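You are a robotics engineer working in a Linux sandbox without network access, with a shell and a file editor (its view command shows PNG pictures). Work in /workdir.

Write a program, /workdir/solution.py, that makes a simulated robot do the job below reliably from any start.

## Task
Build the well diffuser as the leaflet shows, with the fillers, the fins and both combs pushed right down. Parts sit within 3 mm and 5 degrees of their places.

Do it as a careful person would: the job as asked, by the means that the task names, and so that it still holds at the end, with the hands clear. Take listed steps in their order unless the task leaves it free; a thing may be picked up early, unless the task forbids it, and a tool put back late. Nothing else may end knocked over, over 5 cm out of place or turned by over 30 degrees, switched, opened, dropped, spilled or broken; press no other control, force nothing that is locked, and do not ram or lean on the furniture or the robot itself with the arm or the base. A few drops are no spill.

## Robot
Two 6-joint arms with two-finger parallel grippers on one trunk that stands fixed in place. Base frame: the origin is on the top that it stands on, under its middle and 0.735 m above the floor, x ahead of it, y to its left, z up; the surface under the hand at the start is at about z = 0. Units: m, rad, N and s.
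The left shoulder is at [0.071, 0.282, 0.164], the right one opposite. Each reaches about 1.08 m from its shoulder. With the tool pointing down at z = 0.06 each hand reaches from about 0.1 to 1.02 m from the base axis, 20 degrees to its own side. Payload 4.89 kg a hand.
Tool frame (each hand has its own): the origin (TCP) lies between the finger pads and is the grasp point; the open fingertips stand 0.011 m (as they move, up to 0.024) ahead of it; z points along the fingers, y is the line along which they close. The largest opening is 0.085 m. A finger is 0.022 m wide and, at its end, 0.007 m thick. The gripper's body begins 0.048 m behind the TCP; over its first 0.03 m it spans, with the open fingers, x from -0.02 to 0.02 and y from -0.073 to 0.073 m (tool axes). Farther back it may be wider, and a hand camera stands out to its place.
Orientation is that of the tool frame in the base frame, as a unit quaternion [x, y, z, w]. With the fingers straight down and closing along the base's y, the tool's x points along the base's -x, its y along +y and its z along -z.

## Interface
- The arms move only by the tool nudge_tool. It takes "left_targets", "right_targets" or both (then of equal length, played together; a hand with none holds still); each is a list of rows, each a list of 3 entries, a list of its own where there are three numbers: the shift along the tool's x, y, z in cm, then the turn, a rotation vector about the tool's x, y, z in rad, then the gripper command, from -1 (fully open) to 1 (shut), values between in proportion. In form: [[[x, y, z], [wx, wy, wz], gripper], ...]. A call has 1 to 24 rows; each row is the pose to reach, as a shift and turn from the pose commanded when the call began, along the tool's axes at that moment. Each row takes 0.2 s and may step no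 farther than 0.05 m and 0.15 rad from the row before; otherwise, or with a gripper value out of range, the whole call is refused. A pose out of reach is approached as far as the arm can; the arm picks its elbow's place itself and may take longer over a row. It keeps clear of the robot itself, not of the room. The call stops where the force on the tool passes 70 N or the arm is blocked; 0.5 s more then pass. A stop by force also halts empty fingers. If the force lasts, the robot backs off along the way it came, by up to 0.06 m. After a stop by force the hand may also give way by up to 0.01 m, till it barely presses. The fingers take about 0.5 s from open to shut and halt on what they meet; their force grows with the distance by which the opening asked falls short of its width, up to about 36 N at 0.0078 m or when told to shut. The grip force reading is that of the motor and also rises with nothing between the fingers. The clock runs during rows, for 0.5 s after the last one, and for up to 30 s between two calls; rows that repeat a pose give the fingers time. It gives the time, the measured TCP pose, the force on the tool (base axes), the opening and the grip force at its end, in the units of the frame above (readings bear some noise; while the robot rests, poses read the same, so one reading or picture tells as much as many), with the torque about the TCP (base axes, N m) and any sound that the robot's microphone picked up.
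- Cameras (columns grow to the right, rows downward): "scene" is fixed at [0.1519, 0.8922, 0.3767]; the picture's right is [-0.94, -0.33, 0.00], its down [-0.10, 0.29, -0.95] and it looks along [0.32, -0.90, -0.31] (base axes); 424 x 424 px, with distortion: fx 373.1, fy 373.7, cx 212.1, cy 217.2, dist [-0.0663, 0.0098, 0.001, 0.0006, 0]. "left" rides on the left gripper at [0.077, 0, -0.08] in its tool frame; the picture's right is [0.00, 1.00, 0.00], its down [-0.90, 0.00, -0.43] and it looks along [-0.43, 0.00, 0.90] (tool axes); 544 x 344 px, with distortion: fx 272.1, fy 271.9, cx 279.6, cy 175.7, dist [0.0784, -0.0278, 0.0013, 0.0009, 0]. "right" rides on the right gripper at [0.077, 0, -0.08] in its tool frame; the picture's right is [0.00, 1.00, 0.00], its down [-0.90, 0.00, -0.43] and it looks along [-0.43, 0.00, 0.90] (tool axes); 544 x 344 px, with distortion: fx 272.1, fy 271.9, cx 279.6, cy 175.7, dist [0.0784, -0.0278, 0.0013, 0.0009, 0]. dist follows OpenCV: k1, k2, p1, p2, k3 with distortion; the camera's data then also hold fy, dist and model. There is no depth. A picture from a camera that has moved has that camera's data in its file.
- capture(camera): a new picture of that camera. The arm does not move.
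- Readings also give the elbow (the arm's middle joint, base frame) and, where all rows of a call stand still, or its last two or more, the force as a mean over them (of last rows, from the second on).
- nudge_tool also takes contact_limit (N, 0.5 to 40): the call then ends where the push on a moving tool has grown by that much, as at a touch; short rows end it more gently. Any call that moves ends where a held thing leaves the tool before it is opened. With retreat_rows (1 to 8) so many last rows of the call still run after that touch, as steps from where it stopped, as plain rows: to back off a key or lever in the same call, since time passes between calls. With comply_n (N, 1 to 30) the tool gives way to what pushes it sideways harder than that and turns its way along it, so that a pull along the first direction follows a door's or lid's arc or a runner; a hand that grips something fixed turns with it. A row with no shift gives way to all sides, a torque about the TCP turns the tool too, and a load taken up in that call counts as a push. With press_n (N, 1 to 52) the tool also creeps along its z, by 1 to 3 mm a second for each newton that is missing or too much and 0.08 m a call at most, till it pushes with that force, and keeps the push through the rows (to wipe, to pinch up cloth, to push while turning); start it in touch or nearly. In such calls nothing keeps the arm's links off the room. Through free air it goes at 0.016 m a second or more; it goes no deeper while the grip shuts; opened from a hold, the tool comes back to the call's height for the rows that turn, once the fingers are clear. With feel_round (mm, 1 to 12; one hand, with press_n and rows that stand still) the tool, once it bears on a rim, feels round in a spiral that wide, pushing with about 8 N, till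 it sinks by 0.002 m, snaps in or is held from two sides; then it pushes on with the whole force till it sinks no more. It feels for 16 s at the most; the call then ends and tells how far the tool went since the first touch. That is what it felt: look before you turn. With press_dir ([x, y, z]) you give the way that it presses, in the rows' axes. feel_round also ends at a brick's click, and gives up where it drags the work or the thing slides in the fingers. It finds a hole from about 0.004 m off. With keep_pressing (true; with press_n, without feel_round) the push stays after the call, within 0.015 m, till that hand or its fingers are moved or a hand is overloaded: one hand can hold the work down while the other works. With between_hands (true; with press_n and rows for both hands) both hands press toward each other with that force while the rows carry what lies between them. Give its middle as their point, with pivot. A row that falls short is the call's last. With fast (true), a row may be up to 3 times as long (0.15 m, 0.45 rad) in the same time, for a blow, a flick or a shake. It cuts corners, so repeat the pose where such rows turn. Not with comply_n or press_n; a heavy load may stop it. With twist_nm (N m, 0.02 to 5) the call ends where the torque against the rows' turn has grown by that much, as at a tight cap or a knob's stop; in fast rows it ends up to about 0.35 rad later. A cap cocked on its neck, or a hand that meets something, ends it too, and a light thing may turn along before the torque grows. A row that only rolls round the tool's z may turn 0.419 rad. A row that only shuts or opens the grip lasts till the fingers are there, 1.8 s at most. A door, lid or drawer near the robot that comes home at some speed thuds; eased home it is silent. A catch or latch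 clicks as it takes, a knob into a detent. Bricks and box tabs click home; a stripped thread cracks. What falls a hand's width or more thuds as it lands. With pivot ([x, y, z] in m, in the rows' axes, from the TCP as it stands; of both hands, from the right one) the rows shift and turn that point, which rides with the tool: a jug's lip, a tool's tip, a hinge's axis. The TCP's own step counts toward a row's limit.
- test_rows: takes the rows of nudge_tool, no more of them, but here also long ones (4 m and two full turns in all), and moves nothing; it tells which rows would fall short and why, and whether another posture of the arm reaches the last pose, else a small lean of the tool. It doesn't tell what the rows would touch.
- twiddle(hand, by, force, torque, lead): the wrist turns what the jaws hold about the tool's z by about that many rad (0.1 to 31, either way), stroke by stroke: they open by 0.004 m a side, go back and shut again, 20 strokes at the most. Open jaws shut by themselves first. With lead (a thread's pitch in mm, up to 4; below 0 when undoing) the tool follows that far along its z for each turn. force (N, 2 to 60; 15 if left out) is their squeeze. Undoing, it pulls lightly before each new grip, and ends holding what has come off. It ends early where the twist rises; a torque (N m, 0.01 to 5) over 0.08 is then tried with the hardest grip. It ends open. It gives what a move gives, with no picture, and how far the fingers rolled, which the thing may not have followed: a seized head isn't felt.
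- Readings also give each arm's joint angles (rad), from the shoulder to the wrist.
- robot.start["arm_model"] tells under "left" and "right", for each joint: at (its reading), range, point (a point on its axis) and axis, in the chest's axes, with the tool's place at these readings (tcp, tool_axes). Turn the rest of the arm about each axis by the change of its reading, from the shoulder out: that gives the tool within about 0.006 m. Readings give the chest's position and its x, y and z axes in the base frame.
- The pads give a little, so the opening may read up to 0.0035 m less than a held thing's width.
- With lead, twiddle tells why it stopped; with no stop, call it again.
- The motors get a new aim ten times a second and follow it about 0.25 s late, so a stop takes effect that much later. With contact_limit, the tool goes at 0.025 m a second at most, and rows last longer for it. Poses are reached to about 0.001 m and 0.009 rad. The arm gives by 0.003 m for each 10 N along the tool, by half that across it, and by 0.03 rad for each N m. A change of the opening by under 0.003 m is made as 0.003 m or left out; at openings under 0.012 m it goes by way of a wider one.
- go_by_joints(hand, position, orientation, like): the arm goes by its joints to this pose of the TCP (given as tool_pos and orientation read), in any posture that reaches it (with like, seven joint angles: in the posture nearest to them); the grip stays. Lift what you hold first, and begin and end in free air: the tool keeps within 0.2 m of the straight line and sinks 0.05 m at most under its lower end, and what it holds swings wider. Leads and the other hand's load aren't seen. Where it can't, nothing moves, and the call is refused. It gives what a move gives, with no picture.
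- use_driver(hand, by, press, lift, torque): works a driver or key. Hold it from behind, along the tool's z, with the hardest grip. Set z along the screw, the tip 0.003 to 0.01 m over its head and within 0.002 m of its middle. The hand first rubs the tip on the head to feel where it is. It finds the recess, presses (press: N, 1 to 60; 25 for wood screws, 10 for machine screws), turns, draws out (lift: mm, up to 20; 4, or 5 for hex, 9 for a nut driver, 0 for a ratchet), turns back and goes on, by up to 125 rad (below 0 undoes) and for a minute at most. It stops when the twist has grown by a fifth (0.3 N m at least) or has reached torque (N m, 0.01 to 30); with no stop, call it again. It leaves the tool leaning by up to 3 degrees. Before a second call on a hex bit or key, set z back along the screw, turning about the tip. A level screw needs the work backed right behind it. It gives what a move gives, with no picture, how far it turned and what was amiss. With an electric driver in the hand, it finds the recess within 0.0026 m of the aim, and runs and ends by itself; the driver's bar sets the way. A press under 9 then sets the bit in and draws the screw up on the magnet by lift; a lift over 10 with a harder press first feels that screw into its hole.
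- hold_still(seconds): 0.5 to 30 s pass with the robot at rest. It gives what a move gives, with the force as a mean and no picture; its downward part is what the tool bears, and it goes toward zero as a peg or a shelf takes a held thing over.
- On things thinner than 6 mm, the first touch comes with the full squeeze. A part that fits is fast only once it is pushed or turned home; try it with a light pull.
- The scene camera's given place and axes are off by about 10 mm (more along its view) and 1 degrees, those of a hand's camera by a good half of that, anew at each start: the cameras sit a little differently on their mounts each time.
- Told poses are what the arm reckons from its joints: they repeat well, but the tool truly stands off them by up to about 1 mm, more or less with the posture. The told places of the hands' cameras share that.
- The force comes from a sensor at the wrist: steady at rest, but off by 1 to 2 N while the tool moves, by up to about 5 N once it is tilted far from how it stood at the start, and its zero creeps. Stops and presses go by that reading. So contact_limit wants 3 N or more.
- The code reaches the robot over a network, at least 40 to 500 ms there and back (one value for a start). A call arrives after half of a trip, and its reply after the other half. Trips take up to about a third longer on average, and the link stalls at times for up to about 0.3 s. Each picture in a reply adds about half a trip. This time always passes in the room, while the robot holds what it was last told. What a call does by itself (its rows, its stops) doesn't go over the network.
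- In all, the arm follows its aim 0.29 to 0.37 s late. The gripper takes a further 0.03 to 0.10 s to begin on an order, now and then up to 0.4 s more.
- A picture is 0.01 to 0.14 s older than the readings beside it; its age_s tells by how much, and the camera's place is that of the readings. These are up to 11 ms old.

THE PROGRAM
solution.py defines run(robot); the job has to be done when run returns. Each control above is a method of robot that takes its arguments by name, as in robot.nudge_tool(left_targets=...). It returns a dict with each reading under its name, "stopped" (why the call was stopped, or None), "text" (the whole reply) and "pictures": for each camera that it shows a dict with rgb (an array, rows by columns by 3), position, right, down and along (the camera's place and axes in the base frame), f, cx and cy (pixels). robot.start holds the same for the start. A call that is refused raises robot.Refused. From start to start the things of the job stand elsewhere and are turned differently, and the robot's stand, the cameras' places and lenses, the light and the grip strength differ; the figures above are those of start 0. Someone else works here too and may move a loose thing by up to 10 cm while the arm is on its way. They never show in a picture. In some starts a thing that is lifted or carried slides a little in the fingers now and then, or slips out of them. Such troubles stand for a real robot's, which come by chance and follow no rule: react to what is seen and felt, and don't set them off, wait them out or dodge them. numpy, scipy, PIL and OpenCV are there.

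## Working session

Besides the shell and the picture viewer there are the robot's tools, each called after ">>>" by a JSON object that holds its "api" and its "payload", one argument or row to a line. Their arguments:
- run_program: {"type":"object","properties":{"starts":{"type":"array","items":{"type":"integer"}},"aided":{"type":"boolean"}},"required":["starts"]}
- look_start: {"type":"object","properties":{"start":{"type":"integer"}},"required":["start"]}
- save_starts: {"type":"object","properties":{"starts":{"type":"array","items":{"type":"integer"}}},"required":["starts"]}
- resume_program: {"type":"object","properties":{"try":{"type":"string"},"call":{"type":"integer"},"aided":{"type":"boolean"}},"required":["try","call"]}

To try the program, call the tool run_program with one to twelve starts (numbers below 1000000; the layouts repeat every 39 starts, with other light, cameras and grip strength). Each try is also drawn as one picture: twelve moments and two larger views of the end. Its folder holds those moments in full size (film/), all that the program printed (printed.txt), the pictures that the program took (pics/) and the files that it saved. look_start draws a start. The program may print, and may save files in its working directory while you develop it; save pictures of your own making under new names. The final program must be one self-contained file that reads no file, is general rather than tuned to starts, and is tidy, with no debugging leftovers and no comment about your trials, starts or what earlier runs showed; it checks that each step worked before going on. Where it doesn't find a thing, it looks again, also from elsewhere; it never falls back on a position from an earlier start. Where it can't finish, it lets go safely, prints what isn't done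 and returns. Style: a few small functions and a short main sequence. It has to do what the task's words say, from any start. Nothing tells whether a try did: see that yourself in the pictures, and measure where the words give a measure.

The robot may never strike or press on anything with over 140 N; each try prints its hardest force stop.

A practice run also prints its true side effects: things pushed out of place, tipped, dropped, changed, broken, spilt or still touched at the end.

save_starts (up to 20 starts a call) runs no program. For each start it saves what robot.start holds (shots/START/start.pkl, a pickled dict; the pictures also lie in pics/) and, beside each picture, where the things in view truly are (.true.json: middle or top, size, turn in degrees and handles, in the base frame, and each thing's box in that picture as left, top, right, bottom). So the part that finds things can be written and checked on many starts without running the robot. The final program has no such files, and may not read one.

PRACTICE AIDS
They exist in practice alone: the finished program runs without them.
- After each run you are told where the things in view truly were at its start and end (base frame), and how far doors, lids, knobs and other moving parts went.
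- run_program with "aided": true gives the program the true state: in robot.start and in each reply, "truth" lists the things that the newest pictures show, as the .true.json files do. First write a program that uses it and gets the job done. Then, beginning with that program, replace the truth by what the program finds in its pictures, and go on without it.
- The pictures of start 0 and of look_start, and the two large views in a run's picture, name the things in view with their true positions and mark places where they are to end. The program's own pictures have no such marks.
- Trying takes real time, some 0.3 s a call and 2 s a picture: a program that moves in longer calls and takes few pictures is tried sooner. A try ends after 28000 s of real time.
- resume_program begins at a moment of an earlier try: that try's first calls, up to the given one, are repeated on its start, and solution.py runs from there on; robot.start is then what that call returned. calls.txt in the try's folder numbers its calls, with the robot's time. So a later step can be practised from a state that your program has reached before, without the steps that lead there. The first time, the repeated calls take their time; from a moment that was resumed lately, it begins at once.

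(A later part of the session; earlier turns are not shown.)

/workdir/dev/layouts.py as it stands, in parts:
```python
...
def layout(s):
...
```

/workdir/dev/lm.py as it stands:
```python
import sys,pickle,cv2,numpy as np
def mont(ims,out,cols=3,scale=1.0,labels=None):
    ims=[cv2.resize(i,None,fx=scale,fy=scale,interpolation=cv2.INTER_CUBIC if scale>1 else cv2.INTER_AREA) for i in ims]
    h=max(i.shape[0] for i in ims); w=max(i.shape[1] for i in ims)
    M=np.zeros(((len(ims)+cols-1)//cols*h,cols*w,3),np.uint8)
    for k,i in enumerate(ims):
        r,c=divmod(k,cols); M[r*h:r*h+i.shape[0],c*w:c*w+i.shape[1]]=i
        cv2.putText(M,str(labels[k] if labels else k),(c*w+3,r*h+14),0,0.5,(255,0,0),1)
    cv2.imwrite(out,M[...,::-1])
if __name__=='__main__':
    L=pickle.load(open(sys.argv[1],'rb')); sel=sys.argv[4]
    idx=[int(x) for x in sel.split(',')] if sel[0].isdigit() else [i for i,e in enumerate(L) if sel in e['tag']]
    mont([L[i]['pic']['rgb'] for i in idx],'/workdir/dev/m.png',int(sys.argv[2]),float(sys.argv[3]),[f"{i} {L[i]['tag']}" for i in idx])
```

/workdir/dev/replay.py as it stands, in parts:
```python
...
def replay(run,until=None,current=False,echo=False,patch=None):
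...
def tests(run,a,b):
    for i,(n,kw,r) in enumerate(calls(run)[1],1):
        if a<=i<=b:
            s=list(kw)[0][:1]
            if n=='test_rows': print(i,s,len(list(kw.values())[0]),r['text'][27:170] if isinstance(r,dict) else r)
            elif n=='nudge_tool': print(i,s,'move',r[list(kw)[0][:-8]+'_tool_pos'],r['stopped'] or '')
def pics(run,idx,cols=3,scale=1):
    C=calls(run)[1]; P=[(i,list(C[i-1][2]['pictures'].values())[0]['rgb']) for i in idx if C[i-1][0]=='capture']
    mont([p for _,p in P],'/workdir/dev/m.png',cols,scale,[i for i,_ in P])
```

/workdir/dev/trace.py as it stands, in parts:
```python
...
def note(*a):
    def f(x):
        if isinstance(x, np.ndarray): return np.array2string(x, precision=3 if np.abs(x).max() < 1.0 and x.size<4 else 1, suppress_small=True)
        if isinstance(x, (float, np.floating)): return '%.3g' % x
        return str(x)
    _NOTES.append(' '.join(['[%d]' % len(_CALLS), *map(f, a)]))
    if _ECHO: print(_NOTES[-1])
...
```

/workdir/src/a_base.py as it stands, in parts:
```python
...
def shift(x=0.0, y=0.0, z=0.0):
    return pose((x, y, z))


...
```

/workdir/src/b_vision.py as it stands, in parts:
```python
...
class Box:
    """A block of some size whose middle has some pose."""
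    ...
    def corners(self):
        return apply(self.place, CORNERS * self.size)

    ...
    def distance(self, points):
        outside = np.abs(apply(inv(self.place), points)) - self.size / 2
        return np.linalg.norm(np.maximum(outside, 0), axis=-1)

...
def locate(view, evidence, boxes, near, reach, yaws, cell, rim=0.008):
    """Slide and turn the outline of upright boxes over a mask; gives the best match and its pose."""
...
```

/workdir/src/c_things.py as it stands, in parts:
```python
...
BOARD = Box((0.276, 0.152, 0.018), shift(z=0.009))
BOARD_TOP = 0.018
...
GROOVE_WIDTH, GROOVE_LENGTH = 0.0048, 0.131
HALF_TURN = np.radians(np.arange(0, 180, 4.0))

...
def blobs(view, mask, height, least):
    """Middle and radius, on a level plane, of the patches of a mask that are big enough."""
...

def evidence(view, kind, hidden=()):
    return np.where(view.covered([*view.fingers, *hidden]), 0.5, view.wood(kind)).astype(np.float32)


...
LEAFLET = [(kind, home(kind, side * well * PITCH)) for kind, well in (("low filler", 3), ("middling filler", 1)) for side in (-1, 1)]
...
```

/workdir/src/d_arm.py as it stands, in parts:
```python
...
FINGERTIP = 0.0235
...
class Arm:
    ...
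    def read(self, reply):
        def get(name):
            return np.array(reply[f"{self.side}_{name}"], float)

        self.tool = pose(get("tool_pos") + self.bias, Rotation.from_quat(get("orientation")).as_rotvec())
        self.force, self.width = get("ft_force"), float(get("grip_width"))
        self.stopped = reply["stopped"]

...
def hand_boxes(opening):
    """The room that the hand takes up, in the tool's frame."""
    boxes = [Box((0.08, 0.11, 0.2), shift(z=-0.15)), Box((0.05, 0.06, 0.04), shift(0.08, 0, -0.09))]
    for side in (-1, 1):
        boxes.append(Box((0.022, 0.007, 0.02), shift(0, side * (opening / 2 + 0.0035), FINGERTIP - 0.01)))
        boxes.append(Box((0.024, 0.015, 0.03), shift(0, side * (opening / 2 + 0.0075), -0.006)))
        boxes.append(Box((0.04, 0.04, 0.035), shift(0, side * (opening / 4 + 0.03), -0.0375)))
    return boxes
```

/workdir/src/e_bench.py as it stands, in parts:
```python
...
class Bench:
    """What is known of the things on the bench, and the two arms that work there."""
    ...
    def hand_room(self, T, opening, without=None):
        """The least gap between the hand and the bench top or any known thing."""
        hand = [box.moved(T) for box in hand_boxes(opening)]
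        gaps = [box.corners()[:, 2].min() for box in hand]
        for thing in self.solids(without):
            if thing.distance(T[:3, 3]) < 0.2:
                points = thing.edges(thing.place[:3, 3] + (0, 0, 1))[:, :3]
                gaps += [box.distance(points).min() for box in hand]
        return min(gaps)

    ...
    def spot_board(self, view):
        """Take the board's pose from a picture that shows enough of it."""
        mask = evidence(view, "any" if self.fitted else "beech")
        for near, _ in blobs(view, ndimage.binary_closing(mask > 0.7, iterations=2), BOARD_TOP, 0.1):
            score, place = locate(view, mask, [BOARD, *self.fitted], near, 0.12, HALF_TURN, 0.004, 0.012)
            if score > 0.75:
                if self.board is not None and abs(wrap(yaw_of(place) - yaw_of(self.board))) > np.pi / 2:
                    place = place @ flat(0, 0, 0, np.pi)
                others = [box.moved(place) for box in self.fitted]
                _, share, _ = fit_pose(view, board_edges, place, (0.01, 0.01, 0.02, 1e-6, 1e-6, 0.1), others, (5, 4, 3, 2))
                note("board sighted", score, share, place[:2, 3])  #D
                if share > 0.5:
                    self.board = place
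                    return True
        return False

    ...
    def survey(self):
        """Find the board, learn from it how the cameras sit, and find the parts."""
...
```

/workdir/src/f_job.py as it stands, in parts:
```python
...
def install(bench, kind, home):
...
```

```bash
cd /workdir; cat src/f_job.py; cat dev/build.sh dev/trace.py dev/replay.py dev/n.sh dev/layouts.py
```

```text
# ---------------------------------------------------------------- taking a part

LOOK_BACK = 0.09
FLIP = flat(0, 0, 0, np.pi)


def approach_opening(part):
    return part.size[1] + 0.013


def grips(part, leans):
    """Tool poses in the part's frame, the plainest first."""
    length, _, height = part.size
    usual = {"fin": 0.012, "comb": -0.068}.get(part.kind, 0.0)
    offsets = (usual, 0.0, -usual) if part.kind == "comb" else (usual, usual + 0.03, usual - 0.03)
    for lean in leans:
        for offset in offsets:
            for depth in (min(0.02, height - 0.008), 0.0135, 0.0105):
                tip = height / 2 - depth + 0.011 * abs(np.sin(lean))
                yield [turn @ hand_down((offset, 0, tip), 0, lean) @ shift(z=-FINGERTIP) for turn in (np.eye(4), FLIP)]


def hover_over(bench, part, target):
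    """The part's pose just above everything on the board."""
    clear = max(box.corners()[:, 2].max() for box in bench.assembly() + dowels(bench.board))
    return raised(target, clear + 0.012 - (target[2, 3] - part.size[2] / 2))


def twist(arm, T):
    return abs(wrap(yaw_of(T) - arm.heading(T)))


def choose_grip(bench, arm, part, home, leans):
    """A grip with which this arm can both take the part and put it in its place."""
    opening = approach_opening(part)
    tried = set()
    for pair in grips(part, leans):
        key = tuple(np.round([pair[0][0, 3] + FINGERTIP * pair[0][0, 2], pair[0][0, 2]], 4))
        if key in tried or bench.hand_room(bench.board @ home @ pair[0], opening) < 0.001:
            continue
        tried.add(key)
        for grip in sorted(pair, key=lambda grip: twist(arm, part.place @ grip)):
            take = part.place @ grip
            if bench.hand_room(take, opening, part) < 0.002:
                continue
            if not bench.way_to(arm, backed_off(take, LOOK_BACK), beyond=[take, raised(take, 0.025)], without=part):
                continue
            for side in sorted((home, home @ FLIP), key=lambda side: twist(arm, bench.board @ side @ grip)):
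                target = bench.board @ side
                if bench.way_to(arm, hover_over(bench, part, target) @ grip, beyond=[target @ grip]):
                    return grip, side
    return None


def plan(bench, part, home):
    """The arm and the grip for a part: upright if that can be done, else leaning."""
    arms = sorted(bench.arms, key=lambda arm: max(np.linalg.norm(arm.base - T[:2, 3]) for T in (part.place, bench.board))
                  + np.linalg.norm(arm.base - part.place[:2, 3]))
    for arm, leans, turn in [(arms[0], (0, 0.25, 0.5), 1.3), (arms[1], (0, 0.25), 1.3), (arms[0], (0.75, -0.25), 1.3),
                             (arms[1], (0, 0.25, 0.5, -0.25), 2.4)]:
        if np.linalg.norm(arm.base - part.place[:2, 3]) < 1 and bench.calibrate(arm):
            bench.take_over(arm, turn)
            choice = choose_grip(bench, arm, part, home, leans)
            if choice:
                return arm, *choice
    raise Stuck(f"the {part.kind} is out of reach")


def take(bench, arm, part, grip):
    """Look at the part from above, grip it and lift it; gives its pose in the hand, or None."""
    arm.opening = approach_opening(part)
    if not bench.travel(arm, backed_off(part.place @ grip, LOOK_BACK)) or not bench.sight_part(arm.look(), part):
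        return None
    goal = part.place @ grip
    arm.settle(backed_off(goal, 0.03))
    if arm.move(goal, pace=0.004, contact_limit=6):
        arm.fingers(0)
        note("gripped", arm.width)  #D
        if holds(arm, part):
            held = part.moved(inv(arm.tool))
            arm.move(raised(arm.aim, 0.025), pace=0.012)
            return held
    arm.fingers(approach_opening(part))
    arm.move(backed_off(arm.aim, LOOK_BACK))
    return None


def holds(arm, part):
    return -0.002 < arm.width - part.size[1] < 0.0015


# ---------------------------------------------------------------- putting it in

def sight_held(view, held):
    """The held part's pose in the hand, measured on a picture."""
    part = held.moved(view.tool)
    spread = (0.01, 0.002, 1e-6, 1e-6, 1e-6, 0.02) if held.thin else (0.01, 0.002, 0.005, 1e-6, 0.05, 0.02)
    place, share, loose = fit_part(view, part, spread, [], 0.005)
    change = inv(part.place) @ place
    note("held", share, loose * 1e3, "change", change[:3, 3] * 1e3, turn_of(change) * 1e3)  #D
    return Part(held.kind, inv(view.tool) @ place)


def centred(held):
    """The pose in the hand after the fingers have squared the part up."""
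    place = held.place.copy()
    flipped = place[1, 1] < 0
    pitch = np.arctan2(place[0, 2], place[2, 2])
    place[:3, :3] = (pose(turn=(0, pitch, 0)) @ (FLIP if flipped else np.eye(4)))[:3, :3]
    place[1, 3] = 0
    return Part(held.kind, place)


SPIRAL = [0.0008 * np.sqrt(k) * np.array([np.cos(2.4 * k), np.sin(2.4 * k), 0]) for k in range(1, 13)]


def lower(arm, goal, free):
    """Go down until the goal or a firm touch; gives the height that is left."""
    arm.move(goal, pace=0.002, contact_limit=4)
    left = arm.tool[2, 3] - goal[2, 3]
    note("  lower: left %.1f" % (left * 1e3), "F", arm.force - free, "off", (arm.tool - goal)[:2, 3] * 1e3, turn_of(arm.tool @ inv(goal)) * 1e3)  #D
    return left


def insert(bench, arm, held, side):
    target = bench.board @ side
    goal = target @ inv(held.place)
    entry = {"fin": 0.01, "comb": 0.064}.get(held.kind, 0.014)
    for box in bench.assembly()[1:]:
        if held.kind == "fin" and box.distance(target[:3, 3]) < 0.004:
            entry = max(entry, box.corners()[:, 2].max() - 0.008)
    above = raised(goal, entry + 0.004)
    arm.settle(above)
    free = arm.force
    left = lower(arm, goal, free)
    for k in range(0, len(SPIRAL), 3):
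        if left < 0.002:
            break
        start = arm.aim
        arm.move(*[shift(*offset) @ start for offset in SPIRAL[k:k + 3]], start, pace=0.001)
        note("  wiggle: F", arm.force - free, (arm.tool - start)[:3, 3] * 1e3)  #D
        left = lower(arm, raised(arm.aim, goal[2, 3] - arm.aim[2, 3]), free)
    if left < 0.002:
        arm.move(raised(arm.aim, -0.004), pace=0.002)
        note("  press: left %.1f" % ((arm.tool[2, 3] - goal[2, 3]) * 1e3), "F", arm.force - free)  #D
        arm.move(raised(arm.aim, 0.003), pace=0.002)
    return left < 0.002


def check(bench, arm, kind, side):
    view = arm.look()
    part = Part(kind, bench.board @ side)
    bench.sight_board(view, [part])
    part = Part(kind, bench.board @ side)
    place, share, loose = fit_part(view, part, (0.003, 0.003, 0.003, 1e-6, 1e-6, 0.02), bench.assembly()[1:], 0.004)
    change = inv(part.place) @ place
    note("check", share, change[:3, 3] * 1e3, turn_of(change) * 1e3)  #D


def install(bench, kind, home):
    for _ in range(4):
        if not any(part.kind == kind for part in bench.loose):
            bench.search(kind)
        part = min((part for part in bench.loose if part.kind == kind),
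                   key=lambda part: np.linalg.norm((part.place - bench.board)[:2, 3]))
        arm, grip, side = plan(bench, part, home)
        note("==", kind, arm.side, "at", part.place[:2, 3], "grip", grip[:3, 3], grip[0, 2])  #D
        held = take(bench, arm, part, grip)
        if held is None:
            bench.loose = [other for other in bench.loose if other.kind != kind]
            bench.search(kind, part.place[:3, 3])
            continue
        bench.loose.remove(part)
        held = centred(held)
        if not bench.travel(arm, hover_over(bench, held, bench.board @ side) @ inv(held.place), load=held):
            raise Stuck("carry")
        view = arm.look()
        if not holds(arm, held):
            raise Stuck("dropped")
        held = sight_held(view, held)
        if not bench.sight_board(view, [held.moved(view.tool)]):
            raise Stuck("board lost")
        done = insert(bench, arm, held, side)
        arm.fingers(approach_opening(held))
        arm.move(backed_off(arm.aim, LOOK_BACK))
        check(bench, arm, kind, side)
        if not done:
            raise Stuck("not in")
        bench.fitted.append(Part(kind, home))
        return
    raise Stuck(f"a {kind} could not be put in")


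def run(robot):
    bench = Bench(robot)
    try:
        bench.survey()
        for kind, home in LEAFLET:
            install(bench, kind, home)
    except Stuck as why:
        print("Not finished:", why)
#!/bin/bash
# build.sh [extra.py] : development build with notes and recording;  build.sh final : clean build
cd /workdir
if [ "$1" = final ]; then cat src/[a-z]_*.py | grep -v '#D$' > solution.py
else cat src/[a-z]_*.py $1 dev/trace.py > solution.py; fi
python3 -m py_compile solution.py && wc -l solution.py


import pickle as _pk, zlib as _z, traceback as _tb
_run = run
_CALLS = []; _NOTES = []; _ECHO = False
def note(*a):
    def f(x):
        if isinstance(x, np.ndarray): return np.array2string(x, precision=3 if np.abs(x).max() < 1.0 and x.size<4 else 1, suppress_small=True)
        if isinstance(x, (float, np.floating)): return '%.3g' % x
        return str(x)
    _NOTES.append(' '.join(['[%d]' % len(_CALLS), *map(f, a)]))
    if _ECHO: print(_NOTES[-1])
class _Proxy:
    def __init__(self, robot): self._r = robot; self.start = robot.start; self.Refused = robot.Refused
    def __getattr__(self, name):
        def call(**kw):
            try: r = getattr(self._r, name)(**kw)
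            except self.Refused as e:
                _CALLS.append((name, kw, ('refused', str(e)))); note('REFUSED', name, str(e)[:150]); raise
            _CALLS.append((name, kw, r))
            t = r.get('text', '')
            for line in t.split('\n'):
                if any(w in line for w in ('sound', 'thud', 'click', 'left the', 'slipped', 'heard')): note('TEXT', line[:200])
            return r
        return call
def run(robot):
    try: _run(_Proxy(robot))
    except Exception: print(_tb.format_exc())
    finally: open('notes.txt', 'w').write('\n'.join(_NOTES) + '\n'); _pk.dump((robot.start, _CALLS), open('calls.pkl', 'wb'))
"""replay(run, source=None): feed a run's recorded replies to the program; returns its namespace and bench"""
import pickle,glob,numpy as np,sys,os
from lm import mont
np.set_printoptions(precision=2,suppress=True,linewidth=200)
class End(BaseException): pass
def rundir(run): return sorted(glob.glob(f'/workdir/runs/*{run}'))[-1] if run else sorted(glob.glob('/workdir/runs/*'))[-1]
def calls(run): return pickle.load(open(rundir(run)+'/calls.pkl','rb'))
def source(): return ''.join(open(f).read() for f in sorted(glob.glob('/workdir/src/[a-z]_*.py')))
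def replay(run,until=None,current=False,echo=False,patch=None):
    st,C=calls(run); ns={}
    src=source() if current else open(rundir(run)+'/solution.py').read().split('import pickle as _pk')[0]
    exec(compile(src,'sol','exec'),ns)
    class R:
        start=st; i=0
        class Refused(Exception): pass
        def __getattr__(s,name):
            def call(**kw):
                if R.i>=(until or len(C)): raise End()
                n,k,r=C[R.i]; R.i+=1
                if n!=name: print('diverged at',R.i,n,name); raise End()
                if isinstance(r,tuple): raise R.Refused(r[1])
                return r
            return call
    ns['note']=(lambda *a:print(f'[{R.i}]',*a)) if echo else (lambda *a:None)
    ns['R']=R
    V=ns['View'].__init__
    def init(s,p,*a): V(s,p,*a); s.rgb=p['rgb']; s.call=R.i; ns['views'][R.i]=s
    ns['views']={}; ns['View'].__init__=init
    B=ns['Bench'].__init__
    def binit(s,*a): B(s,*a); ns['bench']=s
    ns['Bench'].__init__=binit
    if patch: patch(ns)
    try: ns['run'](R())
    except End as e:
        tb=sys.exc_info()[2]; ns['frames']={}
        while tb: ns['frames'][tb.tb_frame.f_code.co_name]=dict(tb.tb_frame.f_locals); tb=tb.tb_next
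    return ns
def tests(run,a,b):
    for i,(n,kw,r) in enumerate(calls(run)[1],1):
        if a<=i<=b:
            s=list(kw)[0][:1]
            if n=='test_rows': print(i,s,len(list(kw.values())[0]),r['text'][27:170] if isinstance(r,dict) else r)
            elif n=='nudge_tool': print(i,s,'move',r[list(kw)[0][:-8]+'_tool_pos'],r['stopped'] or '')
def pics(run,idx,cols=3,scale=1):
    C=calls(run)[1]; P=[(i,list(C[i-1][2]['pictures'].values())[0]['rgb']) for i in idx if C[i-1][0]=='capture']
    mont([p for _,p in P],'/workdir/dev/m.png',cols,scale,[i for i,_ in P])
#!/bin/bash
# n.sh [run] : notes of a run (newest by default)
d=${1:-$(ls -d /workdir/runs/*/ | tail -1)}; [ -d "$d" ] || d=$(ls -d /workdir/runs/*$1 | tail -1); sed 's/  */ /g; s/\[ /[/g; s/ \]/]/g' $d/notes.txt | cut -c1-170
import json,pickle,numpy as np,glob
def layout(s):
    th={}
    for c in ['scene','left','right']:
        for t in json.load(open(f'/workdir/shots/{s}/pics/000_{c}.true.json'))['things']:
            th[(t['name'],tuple(np.round(t['centre'],2)))]=t
    for f in glob.glob('/workdir/runs/01[01]_start*/log.pkl'):
        if int(f.split('start')[1].split('/')[0])%39==s:
            L=pickle.load(open(f,'rb'))
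            for t in L[0].get('all',[]):
                if not any(u['name']==t['name'] and np.linalg.norm(np.subtract(u['centre'],t['centre']))<0.012 for u in th.values()): th[(t['name'],tuple(np.round(t['centre'],2)))]=t
    return list(th.values())
if __name__=='__main__':
  for s in range(39):
    T=layout(s); st=pickle.load(open(f'/workdir/shots/{s}/start.pkl','rb'))
    def near(name,b):
        P=[np.array(t['centre'][:2])+u*t['size'][0]/2*np.array([np.cos(np.radians(t['yaw'])),np.sin(np.radians(t['yaw']))]) for t in T if name in t['name'] for u in np.linspace(-1,1,9)]
        if not P: return '   -   '
        d=np.array(P)-b; r=np.linalg.norm(d,axis=1); k=r<0.23
        return f'{r.min():.2f}'+(f" az {np.degrees(np.arctan2(d[k,1],d[k,0])).min():.0f}..{np.degrees(np.arctan2(d[k,1],d[k,0])).max():.0f}" if k.any() else '')
    B=[t for t in T if 'board' in t['name']]
    print(s,'n',len(T),'finL',near('fin',(.06,.42)),'finR',near('fin',(.06,-.42)),'comb',near('comb',(.06,-.42)),'B',B and (B[0]['centre'][:2],B[0]['yaw']),'hL %.2f hR %.2f'%(-st['left_joint angles'][0],-st['right_joint angles'][0]), np.round(st['left_tool_pos'],2),np.round(st['right_tool_pos'],2))
```

View /workdir/start0/pics/000_scene.png

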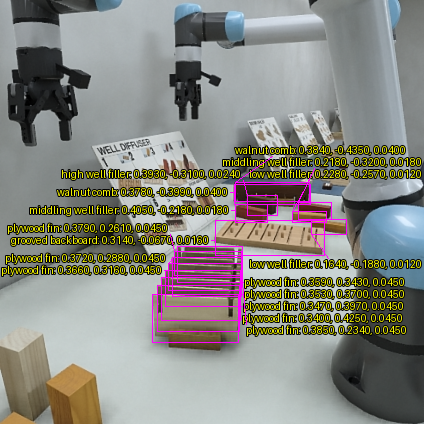

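```bash
cd /workdir; ls runs runs/014_start7 shots | head -80; dev/n.sh 014_start7 | head -120; cd dev; python3 -c "
from layouts import *
for t in layout(7): print(t)
" | cut -c1-260
```

```text
runs:
004_start7
005_start7
006_start7
007_start7
008_start7
009_start7
010_start10
010_start19
010_start4
011_start1
011_start11
011_start15
011_start22
011_start26
011_start43
011_start49
011_start6
011_start8
012_start2
013_start7
014_start7

runs/014_start7:
calls.pkl
calls.txt
film
film.png
notes.txt
pics
printed.txt
solution.py

shots:
0
1
10
11
12
13
14
15
16
17
18
19
2
20
21
22
23
24
25
26
27
28
29
3
30
31
32
33
34
35
36
37
38
4
5
6
7
8
9
[5] board sighted 0.798 0.996 [0.291 -0.021]
[23] sighting fin 0.301 [0.276 0.361]
[23] sighting fin 0.293 [0.271 0.274]
[23] sighting fin 0.289 [0.271 0.304]
[23] sighting fin 0.116 [0.459 0.706]
[23] sighting low filler 0.784 [0.126 -0.151]
[23] sighting low filler 0.687 [0.412 0.672]
[23] sighting high filler 0.442 [0.366 -0.263]
[23] sighting high filler 0.213 [0.572 -0.249]
[32] board sighted 0.792 0.983 [0.285 -0.01]
[32] calibrating right 0 0.991 [0.284 -0.01] 1.65 [-0.1 0. -2.5]
[35] calibrating right 1 0.996 [0.291 -0.007] 1.65 [-3.7 4.7 -2.2]
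[38] calibrating right 2 0.994 [0.291 -0.006] 1.64 [-3.5 5.4 -2.]
[41] calibrating right 3 0.996 [0.29 -0.006] 1.64 [-2.3 5.7 -2.]
[44] calibrating right 4 0.995 [0.291 -0.006] 1.64 [-2.9 5.5 -1.8]
[44] sighting fin 0.148 [0.598 0.119]
[44] sighting fin 0.146 [0.248 0.248]
[44] sighting comb 0.624 [0.36 -0.44]
[44] sighting low filler 0.735 [0.134 -0.131]
[44] sighting low filler 0.727 [0.225 -0.258]
[44] sighting low filler 0.242 [0.265 0.219]
[44] sighting middling filler 0.789 [0.255 -0.335]
[44] sighting high filler 0.666 [0.366 -0.232]
[47] sighting fin 0.124 [0.25 -0.768]
[47] sighting middling filler 0.81 [0.257 -0.334]
[47] sighting middling filler 0.773 [0.474 -0.304]
[47] sighting middling filler 0.409 [0.659 0.067]
[47] sighting middling filler 0.369 [0.665 0.086]
[47] sighting high filler 0.798 [0.362 -0.232]
[47] sighting high filler 0.301 [0.677 -0.094]
[47] sighting high filler 0.226 [0.176 -0.722]
[50] sighting fin 0.248 [0.122 -0.96]
[50] sighting fin 0.133 [0.517 -0.882]
[50] sighting fin 0.12 [0.389 -0.998]
[50] sighting fin 0.103 [0.5 -1.1]
[74] sighting fin 0.356 [0.285 0.337]
[74] sighting fin 0.0967 [0.566 0.083]
[81] sighting fin 0.341 [0.285 0.303]
[105] sighting fin 0.296 [0.291 0.253]
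[105] sighting fin 0.232 [0.483 0.918]
[105] sighting fin 0.165 [0.214 0.204]
[111] sighting fin 0.213 [0.286 -0.963]
[111] sighting fin 0.155 [0.385 -0.991]
[111] sighting fin 0.154 [0.41 -0.964]
[111] sighting fin 0.136 [0.239 -0.853]
[111] sighting fin 0.119 [0.4 -1.2]
[111] sighting fin 0.0975 [0.486 -0.963]
[113] == low filler right at [0.126 -0.151] grip [-0. 0. 0.019] 1.22e-16
[116] part low filler 0.903 0.772 [0.2 0.1 4.1] [14.9 16.] -78.4
[120] gripped 0.0285
[124] held 0.912 [0.3 0.1 0.5 0. 7.8 3.7] change [0.414 0.256 -0.908] [0. -6.7 3.4]
[124] board 0.983 [0.1 0.1 1.3] [0.463 0.396] -0.0179
[127] lower: left -0.5 F [-0.3 -0.6 -0.1] off [0.148 0.55] [-1.7 -0.1 2.1]
[128] press: left -1.0 F [0.3 -2.3 7.7]
[132] board 0.985 [0.1 0.1 1.2] [-0.189 -0.046] 1.06
[132] check 0.904 [0.7 0.5 -5.5] [-0. 0. -0.648]
[138] == low filler right at [0.225 -0.258] grip [-0.03 0. 0.019] -1.22e-16
[141] part low filler 0.892 0.969 [0.2 0.2 5.5] [0.5 -1.5] -40
[144] gripped 0.0285
[148] held 0.918 [0.1 0.2 0.4 0. 10.2 5.4] change [-0.049 -0.371 -0.838] [-0. 13.9 -0.7]
[148] board 0.962 [0.1 0.2 2.2] [-0.379 -0.665] -2.24
[151] lower: left 0.4 F [-0.1 -0.6 -0.1] off [0.053 -0.16] [0.4 -1.7 -0.8]
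[152] press: left -0.4 F [-1.5 -1.7 7.7]
[156] board 0.972 [0.1 0.2 1.5] [-0.171 0.06] 0.231
[156] check 0.891 [-0.2 -0.4 -4.7] [0. 0. -2.1]
[187] == middling filler right at [0.255 -0.335] grip [0.046 0. 0.023] -0.682
[191] part middling filler 0.873 0.933 [0.3 0.2 5.5] [1.5 1.4] -47
[194] gripped 0.0288
[198] held 0.98 [0.4 0.1 0.9 0. 22.5 5.5] change [-0.3 0.2 -1.8] [0. 26.4 3.6]
[198] board 0.991 [0.1 0.1 1.2] [0.577 -0.262] 1.38
[200] lower: left 0.4 F [-1.3 -0.1 0.3] off [-0.5 0.033] [-2.2 -0.9 3.4]
[201] press: left -2.8 F [0. 0.1 3.6]
[205] board 0.981 [0.1 0.1 1.3] [-0.09 0.01] 0.585
[205] check 0.697 [-0.5 0.5 -1.3] [-0. 0. -4.4]
[207] == middling filler right at [0.474 -0.304] grip [-0. 0. 0.021] 1.22e-16
[210] part middling filler 0.877 0.933 [0.3 0.1 4.9] [1.3 0.1] 12.8
[213] gripped 0.0285
[217] held 0.84 [0.2 0.1 0.3 0. 4.8 2.9] change [0.6 0.3 -1.5] [-0. -8.6 3.1]
[217] board 0.971 [0.083 0.074 0.898] [-0.028 0.202] -1.08
[219] lower: left 0.3 F [0.9 -0.2 0.3] off [0.411 -0.114] [2.5 -0.8 3.8]
[220] press: left -1.3 F [-1.2 -1.1 6.6]
[224] board 0.954 [0.083 0.083 0.887] [-0.213 0.046] 0.169
[224] check 0.764 [-0.338 0.822 0.273] [-0. 0. 3.2]
[226] == high filler right at [0.362 -0.232] grip [-0. 0. 0.028] 1.22e-16
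[229] part high filler 0.868 0.937 [0.3 0.2 6.5] [1.9 0.3] 47.4
[232] gripped 0.0285
[236] held 0.838 [0.2 0.1 0.3 0. 5.3 2.7] change [1. 0.3 -1.2] [0. -7.3 -2.4]
[236] board 0.981 [0.071 0.075 0.779] [0.243 0.611] -0.0909
[238] lower: left 10.7 F [0.3 -0.1 -0.2] off [0.055 0.13] [2.3 -1.3 0.3]
[239] wiggle: F [1.4 -0.3 0.3] [0.1 0.6 -0.6]
[240] lower: left 5.4 F [0.3 -0.3 2.] off [0.1 0.2] [-2. -0.1 0.]
[241] wiggle: F [-0.1 -1.1 0.6] [0.1 0. 0.]
[242] lower: left 5.3 F [-0.3 -0.5 1.] off [0.2 -0.1] [2. 0.1 -0.]
[243] wiggle: F [0.8 -1. 0.7] [-1.1 0.3 0.2]
[244] lower: left 5.3 F [-0.1 -0.5 1.1] off [-0.3 0.2] [0. -0. -0.]
[245] wiggle: F [-3.1 0.4 1.] [-1. -0.3 0.]
[246] lower: left 5.2 F [-1.2 -0.1 1.4] off [-1.1 -0.3] [-2.2 3.9 0.]
[249] board 0.979 [0.084 0.085 0.932] [-0.3 2.5] 2.11
[249] check 0.842 [0.9 0.4 -4.7] [-0. 0. 4.6]
{'name': 'grooved backboard', 'centre': [0.291, -0.005, 0.016], 'size': [0.276, 0.152, 0.032], 'yaw': 94.0, 'tilt': 0, 'foot_top_z': [0.0, 0.032]}
{'name': 'low well filler', 'centre': [0.134, -0.13, 0.012], 'size': [0.029, 0.1, 0.024], 'yaw': -73.0, 'tilt': 0, 'foot_top_z': [0.0, 0.024]}
{'name': 'low well filler', 'centre': [0.226, -0.256, 0.012], 'size': [0.029, 0.1, 0.024], 'yaw': -105.0, 'tilt': 0, 'foot_top_z': [0.0, 0.024]}
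{'name': 'middling well filler', 'centre': [0.257, -0.333, 0.018], 'size': [0.029, 0.1, 0.036], 'yaw': 91.0, 'tilt': 0, 'foot_top_z': [0.0, 0.036]}
{'name': 'middling well filler', 'centre': [0.475, -0.303, 0.018], 'size': [0.029, 0.1, 0.036], 'yaw': 176.0, 'tilt': 0, 'foot_top_z': [0.0, 0.036], 'box': [156, 10, 243, 44]}
{'name': 'high well filler', 'centre': [0.365, -0.231, 0.024], 'size': [0.029, 0.1, 0.048], 'yaw': -82.0, 'tilt': 0, 'foot_top_z': [0.0, 0.048]}
{'name': 'plywood fin', 'centre': [0.3, 0.429, 0.045], 'size': [0.13, 0.004, 0.074], 'yaw': -6.0, 'tilt': 0, 'foot_top_z': [0.008, 0.082]}
{'name': 'plywood fin', 'centre': [0.297, 0.401, 0.045], 'size': [0.13, 0.004, 0.074], 'yaw': -6.0, 'tilt': 0, 'foot_top_z': [0.008, 0.082]}
{'name': 'plywood fin', 'centre': [0.295, 0.374, 0.045], 'size': [0.13, 0.004, 0.074], 'yaw': -6.0, 'tilt': 0, 'foot_top_z': [0.008, 0.082]}
{'name': 'plywood fin', 'centre': [0.292, 0.346, 0.045], 'size': [0.13, 0.004, 0.074], 'yaw': -6.0, 'tilt': 0, 'foot_top_z': [0.008, 0.082]}
{'name': 'plywood fin', 'centre': [0.289, 0.318, 0.045], 'size': [0.13, 0.004, 0.074], 'yaw': -6.0, 'tilt': 0, 'foot_top_z': [0.008, 0.082]}
{'name': 'plywood fin', 'centre': [0.287, 0.29, 0.045], 'size': [0.13, 0.004, 0.074], 'yaw': -6.0, 'tilt': 0, 'foot_top_z': [0.008, 0.082]}
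{'name': 'plywood fin', 'centre': [0.284, 0.262, 0.045], 'size': [0.13, 0.004, 0.074], 'yaw': -6.0, 'tilt': 0, 'foot_top_z': [0.008, 0.082]}
{'name': 'plywood fin', 'centre': [0.281, 0.234, 0.045], 'size': [0.13, 0.004, 0.074], 'yaw': -6.0, 'tilt': 0, 'foot_top_z': [0.008, 0.082]}
{'name': 'walnut comb', 'centre': [0.368, -0.425, 0.04], 'size': [0.266, 0.006, 0.064], 'yaw': -21.0, 'tilt': 0, 'foot_top_z': [0.008, 0.072], 'box': [40, -4, 84, 43]}
{'name': 'walnut comb', 'centre': [0.355, -0.458, 0.04], 'size': [0.266, 0.006, 0.064], 'yaw': -21.0, 'tilt': 0, 'foot_top_z': [0.008, 0.072], 'box': [5, -4, 41, 31]}
```

```bash
cd /workdir/dev; cat > t8.py <<'E'
from replay import *
ns=replay('014_start7',until=115)
V=ns['views']; print(sorted(V))
b=ns['bench']
g=ns
for c in [5,8,11,14,17,20,23]:
    if c not in V: continue
    v=V[c]
    mask=g['evidence'](v,'beech')
    out=[]
    for near,r in g['blobs'](v,g['ndimage'].binary_closing(mask>0.7,iterations=2),0.018,0.1):
        s,p=g['locate'](v,mask,[g['BOARD']],near,0.12,g['HALF_TURN'],0.004,0.012)
        out.append((round(s,2),p[:2,3].round(3),round(r,2)))
    print(c,out)
pics('014_start7',[5,8,11,14,17,20],3,0.7)
E
python3 t8.py
```

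```text
[5, 8, 11, 14, 17, 20, 23, 29, 32, 35, 38, 41, 44, 47, 50, 56, 59, 62, 65, 68, 71, 74, 81, 87, 90, 93, 96, 99, 102, 105, 111]
5 [(0.8, array([ 0.29, -0.02]), np.float64(0.18))]
8 [(0.71, array([0.29, 0.  ]), np.float64(0.21))]
11 [(0.59, array([0.29, 0.01]), np.float64(0.23))]
14 [(0.57, array([ 0.29, -0.02]), np.float64(0.21))]
17 [(0.53, array([ 0.28, -0.02]), np.float64(0.2))]
20 [(0.56, array([ 0.3 , -0.01]), np.float64(0.21))]
23 [(0.51, array([ 0.29, -0.01]), np.float64(0.18))]
```

View /workdir/dev/m.png

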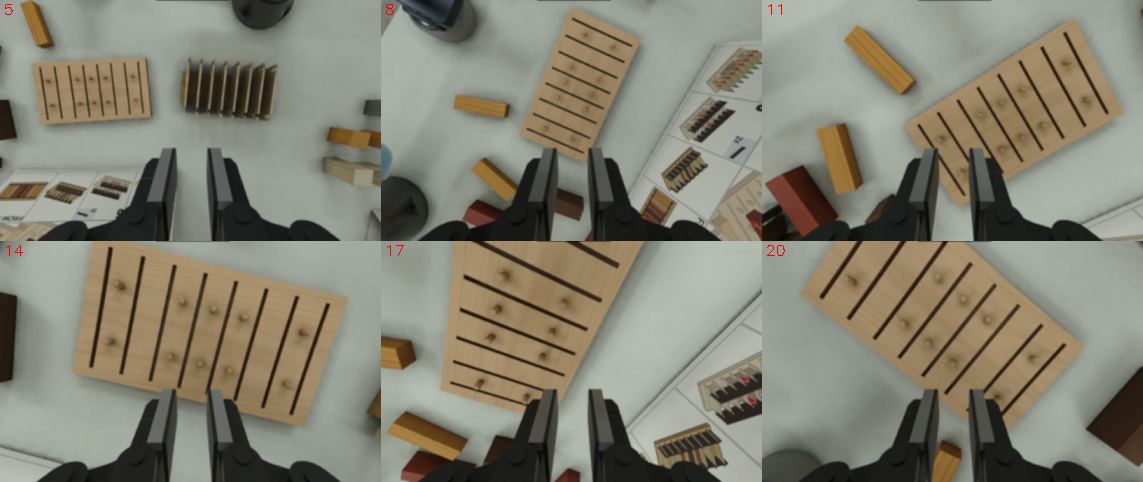

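```bash
cd /workdir/dev; cat > t8.py <<'E'
from replay import *
tests('014_start7',157,190)
ns=replay('014_start7',until=158)
b=ns['bench']; g=ns
part=[p for p in b.loose if p.kind=='middling filler'][0]; print(part.place)
home=g['LEAFLET'][2][1]
for pair in g['grips'](part,(0,0.25,0.5)):
    print(pair[0][:3,3]*1e3, round(pair[0][0,2],2), 'home %.1f'%(1e3*b.hand_room(b.board@home@pair[0],0.042)), [round(1e3*b.hand_room(part.place@gr,0.042,part),1) for gr in pair])
E
python3 t8.py | cut -c1-190
```

```text
157 r 11 : row 8, 9, 10, 11 (row 8: the arm can't take that pose from this posture; short by 0.048 m and 0.122 rad; no clear posture reaches the last po
158 r 16 : row 13, 14, 15, 16 (row 13: the arm would meet the robot's body; short by 0.05 m and 0.14 rad; no clear posture reaches the last pose from he
159 r 11 : row 7, 8, 9, 10, 11 (row 7: joint 6 at its end (1 is at the shoulder); short by 0.002 m and 0.087 rad; no clear posture reaches the last pose
160 r 16 : row 13, 14, 15, 16 (row 13: the arm can't take that pose from this posture; short by 0.12 m and 0.279 rad; no clear posture reaches the last 
161 r 11 
162 r move [0.3587, -0.5769, 0.3899] 
163 r move [0.3229, -0.8653, 0.4203] 
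164 l 10 
165 l move [0.3695, 0.1288, 0.3492] 
166 l move [0.3207, -0.0621, 0.3365] 
168 l 4 
169 l move [0.2636, -0.066, 0.2193] 
171 l 4 
172 l move [0.3367, 0.0098, 0.1592] 
174 l 5 
175 l move [0.3382, 0.031, 0.1669] 
177 l 5 
178 l move [0.2547, -0.0396, 0.1592] 
180 l 4 
181 l move [0.2904, -0.0047, 0.1868] 
183 l 10 
184 l move [0.3595, 0.6204, 0.3939] 
185 l move [0.3226, 0.8667, 0.4194] 
186 r 9 
187 r 11 
188 r 7 
189 r move [0.3845, -0.3254, 0.1309] 
190 r move [0.3633, -0.327, 0.1073] 
[[ 1.   -0.07  0.    0.26]
 [ 0.07  1.    0.   -0.33]
 [ 0.    0.    1.    0.02]
 [ 0.    0.    0.    1.  ]]
[-0.   0.  21.5] 0.0 home 18.7 [np.float64(0.0), np.float64(0.0)]
[-0.  0. 28.] 0.0 home 21.8 [np.float64(0.0), np.float64(0.0)]
[-0.  0. 31.] 0.0 home 23.7 [np.float64(0.0), np.float64(0.0)]
[30.   0.  21.5] 0.0 home 18.7 [np.float64(0.0), np.float64(0.0)]
[30.  0. 28.] 0.0 home 21.8 [np.float64(0.0), np.float64(0.0)]
[30.  0. 31.] 0.0 home 23.7 [np.float64(0.0), np.float64(0.0)]
[-30.    0.   21.5] 0.0 home 18.7 [np.float64(0.0), np.float64(0.0)]
[-30.   0.  28.] 0.0 home 21.8 [np.float64(0.0), np.float64(0.0)]
[-30.   0.  31.] 0.0 home 23.7 [np.float64(0.0), np.float64(0.0)]
[ 5.81  0.   23.49] -0.25 home 18.5 [np.float64(0.0), np.float64(0.0)]
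[ 5.81  0.   29.99] -0.25 home 21.4 [np.float64(0.0), np.float64(0.0)]
[ 5.81  0.   32.99] -0.25 home 23.3 [np.float64(0.0), np.float64(0.0)]
[35.81  0.   23.49] -0.25 home 18.5 [np.float64(0.0), np.float64(5.9)]
[35.81  0.   29.99] -0.25 home 21.4 [np.float64(0.0), np.float64(4.5)]
[35.81  0.   32.99] -0.25 home 23.3 [np.float64(0.1), np.float64(5.6)]
[-24.19   0.    23.49] -0.25 home 18.5 [np.float64(0.0), np.float64(0.0)]
[-24.19   0.    29.99] -0.25 home 21.4 [np.float64(0.0), np.float64(0.0)]
[-24.19   0.    32.99] -0.25 home 23.3 [np.float64(0.0), np.float64(0.0)]
[11.27  0.   23.9 ] -0.48 home 18.1 [np.float64(0.0), np.float64(0.0)]
[11.27  0.   30.4 ] -0.48 home 20.6 [np.float64(0.0), np.float64(0.0)]
[11.27  0.   33.4 ] -0.48 home 22.3 [np.float64(0.0), np.float64(0.0)]
[41.27  0.   23.9 ] -0.48 home 18.0 [np.float64(0.7), np.float64(11.7)]
[41.27  0.   30.4 ] -0.48 home 20.5 [np.float64(1.8), np.float64(11.9)]
[41.27  0.   33.4 ] -0.48 home 22.3 [np.float64(3.7), np.float64(13.1)]
[-18.73   0.    23.9 ] -0.48 home 18.0 [np.float64(0.0), np.float64(0.0)]
[-18.73   0.    30.4 ] -0.48 home 20.5 [np.float64(0.0), np.float64(0.0)]
[-18.73   0.    33.4 ] -0.48 home 22.3 [np.float64(0.0), np.float64(0.0)]
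```

```bash
cd /workdir; python3 - <<'E'
import re
def sub(f,a,b):
    s=open(f).read(); assert s.count(a)==1,(f,a,s.count(a)); open(f,'w').write(s.replace(a,b))
f='src/e_bench.py'
sub(f,'''        mask = evidence(view, "any" if self.fitted else "beech")
        for near, _ in blobs(view, ndimage.binary_closing(mask > 0.7, iterations=2), BOARD_TOP, 0.1):
            score, place = locate(view, mask, [BOARD, *self.fitted], near, 0.12, HALF_TURN, 0.004, 0.012)
            if score > 0.75:
''','''        mask = ndimage.grey_closing(evidence(view, "any" if self.fitted else "beech"), 9)
        for near, _ in blobs(view, mask > 0.7, BOARD_TOP, 0.1):
            score, place = locate(view, mask, [BOARD, *self.fitted], near, 0.12, HALF_TURN, 0.004, 0.012)
            note("board outline", score)  #D
            if score > 0.5:
''')
sub(f,'''                gaps += [box.distance(points).min() for box in hand]
''','''                gaps += [min(box.distance(points).min(), thing.distance(box.corners()).min()) for box in hand]
''')
f='src/d_arm.py'
sub(f,'''    boxes = [Box((0.08, 0.11, 0.2), shift(z=-0.15)), Box((0.05, 0.06, 0.04), shift(0.08, 0, -0.09))]
    for side in (-1, 1):
        boxes.append(Box((0.022, 0.007, 0.02), shift(0, side * (opening / 2 + 0.0035), FINGERTIP - 0.01)))
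        boxes.append(Box((0.024, 0.015, 0.03), shift(0, side * (opening / 2 + 0.0075), -0.006)))
        boxes.append(Box((0.04, 0.04, 0.035), shift(0, side * (opening / 4 + 0.03), -0.0375)))
    return boxes
''','''    boxes = [Box((0.08, 0.08, 0.2), shift(z=-0.16)), Box((0.04, 0.135, 0.04), shift(z=-0.068)),
             Box((0.05, 0.06, 0.04), shift(0.08, 0, -0.09))]
    for width, thickness, start, end in ((0.022, 0.008, 0, 0.02), (0.024, 0.016, 0.02, 0.038), (0.038, 0.033, 0.038, 0.075)):
        boxes += [Box((width, thickness, end - start), shift(0, side * (opening + thickness) / 2, FINGERTIP - (start + end) / 2))
                  for side in (-1, 1)]
    return boxes
''')
E
cat > dev/x1.py <<'E'


def run(robot):
    bench = Bench(robot)
    try:
        bench.survey()
        for kind, home in LEAFLET[:13]:
            install(bench, kind, home)
    except Stuck as why:
        print("Not finished:", why)
E
dev/build.sh
```

```text
1065 solution.py
```

>>> {"api": "run_program", "payload": {
  "starts": [7],
  "aided": true
}}

```text
start 7: the program ran to its end; ended at 160 s after 111 calls; force stops 0; side effects: none; picture: runs/015_start7/film.png
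truly, at the start (base frame, m): grooved backboard middle [0.291, -0.005, 0.016], turned 94.0 degrees; low well filler middle [0.134, -0.13, 0.012], turned -73.0 degrees; low well filler middle [0.226, -0.256, 0.012], turned -105.0 degrees; middling well filler middle [0.257, -0.333, 0.018], turned 91.0 degrees; middling well filler middle [0.475, -0.303, 0.018], turned 176.0 degrees; high well filler middle [0.365, -0.231, 0.024], turned -82.0 degrees; plywood fin middle [0.3, 0.429, 0.045], turned -6.0 degrees; plywood fin middle [0.297, 0.401, 0.045], turned -6.0 degrees; plywood fin middle [0.295, 0.374, 0.045], turned -6.0 degrees; plywood fin middle [0.292, 0.346, 0.045], turned -6.0 degrees; plywood fin middle [0.289, 0.318, 0.045], turned -6.0 degrees; plywood fin middle [0.287, 0.29, 0.045], turned -6.0 degrees; plywood fin middle [0.284, 0.262, 0.045], turned -6.0 degrees; plywood fin middle [0.281, 0.234, 0.045], turned -6.0 degrees; walnut comb middle [0.368, -0.425, 0.04], turned -21.0 degrees; walnut comb middle [0.355, -0.458, 0.04], turned -21.0 degrees
truly, at the end (base frame, m): grooved backboard middle [0.291, -0.005, 0.016], turned 94.0 degrees; low well filler middle [0.299, -0.107, 0.03], turned -86.0 degrees; low well filler middle [0.226, -0.256, 0.012], turned -105.0 degrees; middling well filler middle [0.257, -0.333, 0.018], turned 91.0 degrees; middling well filler middle [0.475, -0.303, 0.018], turned 176.0 degrees; high well filler middle [0.365, -0.231, 0.024], turned -82.0 degrees; plywood fin middle [0.3, 0.429, 0.045], turned -6.0 degrees; plywood fin middle [0.297, 0.401, 0.045], turned -6.0 degrees; plywood fin middle [0.295, 0.374, 0.045], turned -6.0 degrees; plywood fin middle [0.292, 0.346, 0.045], turned -6.0 degrees; plywood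 fin middle [0.289, 0.318, 0.045], turned -6.0 degrees; plywood fin middle [0.287, 0.29, 0.045], turned -6.0 degrees; plywood fin middle [0.284, 0.262, 0.045], turned -6.0 degrees; plywood fin middle [0.281, 0.234, 0.045], turned -6.0 degrees; walnut comb middle [0.368, -0.425, 0.04], turned -21.0 degrees; walnut comb middle [0.355, -0.458, 0.04], turned -21.0 degrees
Not finished: a low filler could not be put in
```

```bash
cd /workdir; dev/n.sh | grep -v "sighting.* 0\.[0-3]"| head -70
```

```text
[5] board outline 0.846
[5] board sighted 0.846 0.996 [0.291 -0.021]
[8] board outline 0.793
[8] board sighted 0.793 0.998 [0.287 -0.]
[8] calibrating left 0 0.98 [0.287 -0.002] 1.64 [0. -0.2 21.9]
[11] calibrating left 1 0.997 [0.292 -0.005] 1.64 [2.8 4.3 22.6]
[14] calibrating left 2 0.999 [0.292 -0.006] 1.64 [2.1 5. 22.8]
[17] calibrating left 3 0.992 [0.292 -0.006] 1.64 [1.4 4.1 22.5]
[20] calibrating left 4 0.982 [0.292 -0.006] 1.64 [1.7 4.3 22.7]
[20] sighting low filler 0.724 [0.138 -0.127]
[20] sighting low filler 0.72 [0.412 0.663]
[20] sighting high filler 0.416 [0.362 -0.237]
[29] board outline 0.876
[29] board sighted 0.876 0.99 [0.283 -0.004]
[29] calibrating right 0 0.994 [0.285 -0.009] 1.65 [0.3 0.2 -2.5]
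[32] calibrating right 1 1 [0.291 -0.007] 1.65 [-2.9 4.9 -2.1]
[35] calibrating right 2 0.998 [0.291 -0.006] 1.64 [-3.3 5.4 -1.8]
[38] calibrating right 3 0.999 [0.29 -0.006] 1.64 [-3. 5.7 -1.8]
[41] calibrating right 4 0.999 [0.29 -0.006] 1.64 [-3.2 5.8 -1.8]
[41] sighting comb 0.621 [0.363 -0.442]
[41] sighting middling filler 0.808 [0.257 -0.334]
[41] sighting high filler 0.661 [0.367 -0.232]
[44] sighting middling filler 0.802 [0.258 -0.334]
[44] sighting middling filler 0.778 [0.474 -0.303]
[44] sighting high filler 0.796 [0.362 -0.233]
[46] == low filler right at [0.138 -0.127] grip [-0. 0. 0.019] 1.22e-16
[49] part low filler 0.871 0.928 [0.3 0.2 5.7] [-5.3 -1.6] -83.3
[52] gripped 0.0285
[56] held 0.868 [0.2 0.1 0.5 0. 7. 3.7] change [0.538 -0.018 -0.498] [0. -6.9 3.2]
[56] board 0.96 [0.1 0.1 1.3] [0.1 0.286] -0.671
[59] lower: left -0.4 F [0.4 -0.3 0.1] off [0.297 -0.121] [0.3 -5.3 4.3]
[60] press: left -0.6 F [-1.9 -2. 11.8]
[64] board 0.997 [0.1 0.1 1.1] [0.082 0.008] 0.368
[64] check 0.867 [0.7 -0. -5.2] [0. 0. 0.285]
[69] == low filler left at [0.412 0.663] grip [-0. 0. 0.019] 1.22e-16
[72] part low filler 0.487 0.202 [0.3 0.3 12.3] [0.7 13.] -112
[78] sighting low filler 0.732 [0.412 0.663]
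[80] == low filler left at [0.412 0.663] grip [-0. 0. 0.019] 1.22e-16
[83] part low filler 0.488 0.211 [0.3 0.2 9.2] [0.7 13.6] -112
[89] sighting low filler 0.726 [0.412 0.663]
[91] == low filler left at [0.412 0.663] grip [-0. 0. 0.019] 1.22e-16
[94] part low filler 0.492 0.202 [0.3 0.3 10.7] [1.2 13.4] -131
[100] sighting low filler 0.73 [0.412 0.662]
[102] == low filler left at [0.412 0.662] grip [-0. 0. 0.019] 1.22e-16
[105] part low filler 0.487 0.202 [0.3 0.3 9.] [2.6 12.6] -112
[111] sighting low filler 0.742 [0.412 0.662]
```

```bash
cd /workdir/dev; cat core.py lm.py; ls; cat t7.py | head -50
```

```text
import pickle,glob,sys,time
for f in sorted(glob.glob('/workdir/src/[a-c]*.py')): exec(compile(open(f).read(),f,'exec'))
from lm import mont
np.set_printoptions(precision=2,suppress=True,linewidth=200)
def load(f): return pickle.load(open(f if f.endswith('pkl') else f'/workdir/runs/{f}/log.pkl','rb'))
def view_of(e,mount=None): 
    v=View(e['pic'],CAMERA_MOUNT if mount is None else mount,e['width']); v.rgb=e['pic']['rgb']; return v
def draw(v,boxes,im=None,col=(0,255,0)):
    im=v.rgb.copy() if im is None else im
    for b in boxes:
        for u in v.project(b.edges(v.eye)[:,:3]): cv2.circle(im,tuple(np.round(u).astype(int)),0,col)
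    return im
import sys,pickle,cv2,numpy as np
def mont(ims,out,cols=3,scale=1.0,labels=None):
    ims=[cv2.resize(i,None,fx=scale,fy=scale,interpolation=cv2.INTER_CUBIC if scale>1 else cv2.INTER_AREA) for i in ims]
    h=max(i.shape[0] for i in ims); w=max(i.shape[1] for i in ims)
    M=np.zeros(((len(ims)+cols-1)//cols*h,cols*w,3),np.uint8)
    for k,i in enumerate(ims):
        r,c=divmod(k,cols); M[r*h:r*h+i.shape[0],c*w:c*w+i.shape[1]]=i
        cv2.putText(M,str(labels[k] if labels else k),(c*w+3,r*h+14),0,0.5,(255,0,0),1)
    cv2.imwrite(out,M[...,::-1])
if __name__=='__main__':
    L=pickle.load(open(sys.argv[1],'rb')); sel=sys.argv[4]
    idx=[int(x) for x in sel.split(',')] if sel[0].isdigit() else [i for i,e in enumerate(L) if sel in e['tag']]
    mont([L[i]['pic']['rgb'] for i in idx],'/workdir/dev/m.png',int(sys.argv[2]),float(sys.argv[3]),[f"{i} {L[i]['tag']}" for i in idx])
build.sh
cal1.py
col.py
col2.py
core.py
lay.py
layouts.py
lib0.py
lib1.py
lm.py
m.png
m2.png
m_left.png
m_right.png
mont.py
mounts.pkl
n.sh
pr.sh
replay.py
t1.py
t2.py
t3.py
t4.py
t5.py
t6.py
t7.py
t8.py
trace.py
x1.py
from core import *
L=load('007_start7'); ims=[L[i]['pic']['rgb'][20:150,245:305] for i in (7,8,9,10,11,12,13)]
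for n in ['011_start43','011_start6','011_start1','011_start8','011_start15','011_start11','011_start26']:
    e=[e for e in load(n) if e['tag']=='fin'][-1]; ims.append(e['pic']['rgb'][30:160,250:310])
mont(ims,'m.png',7,3.6)
```

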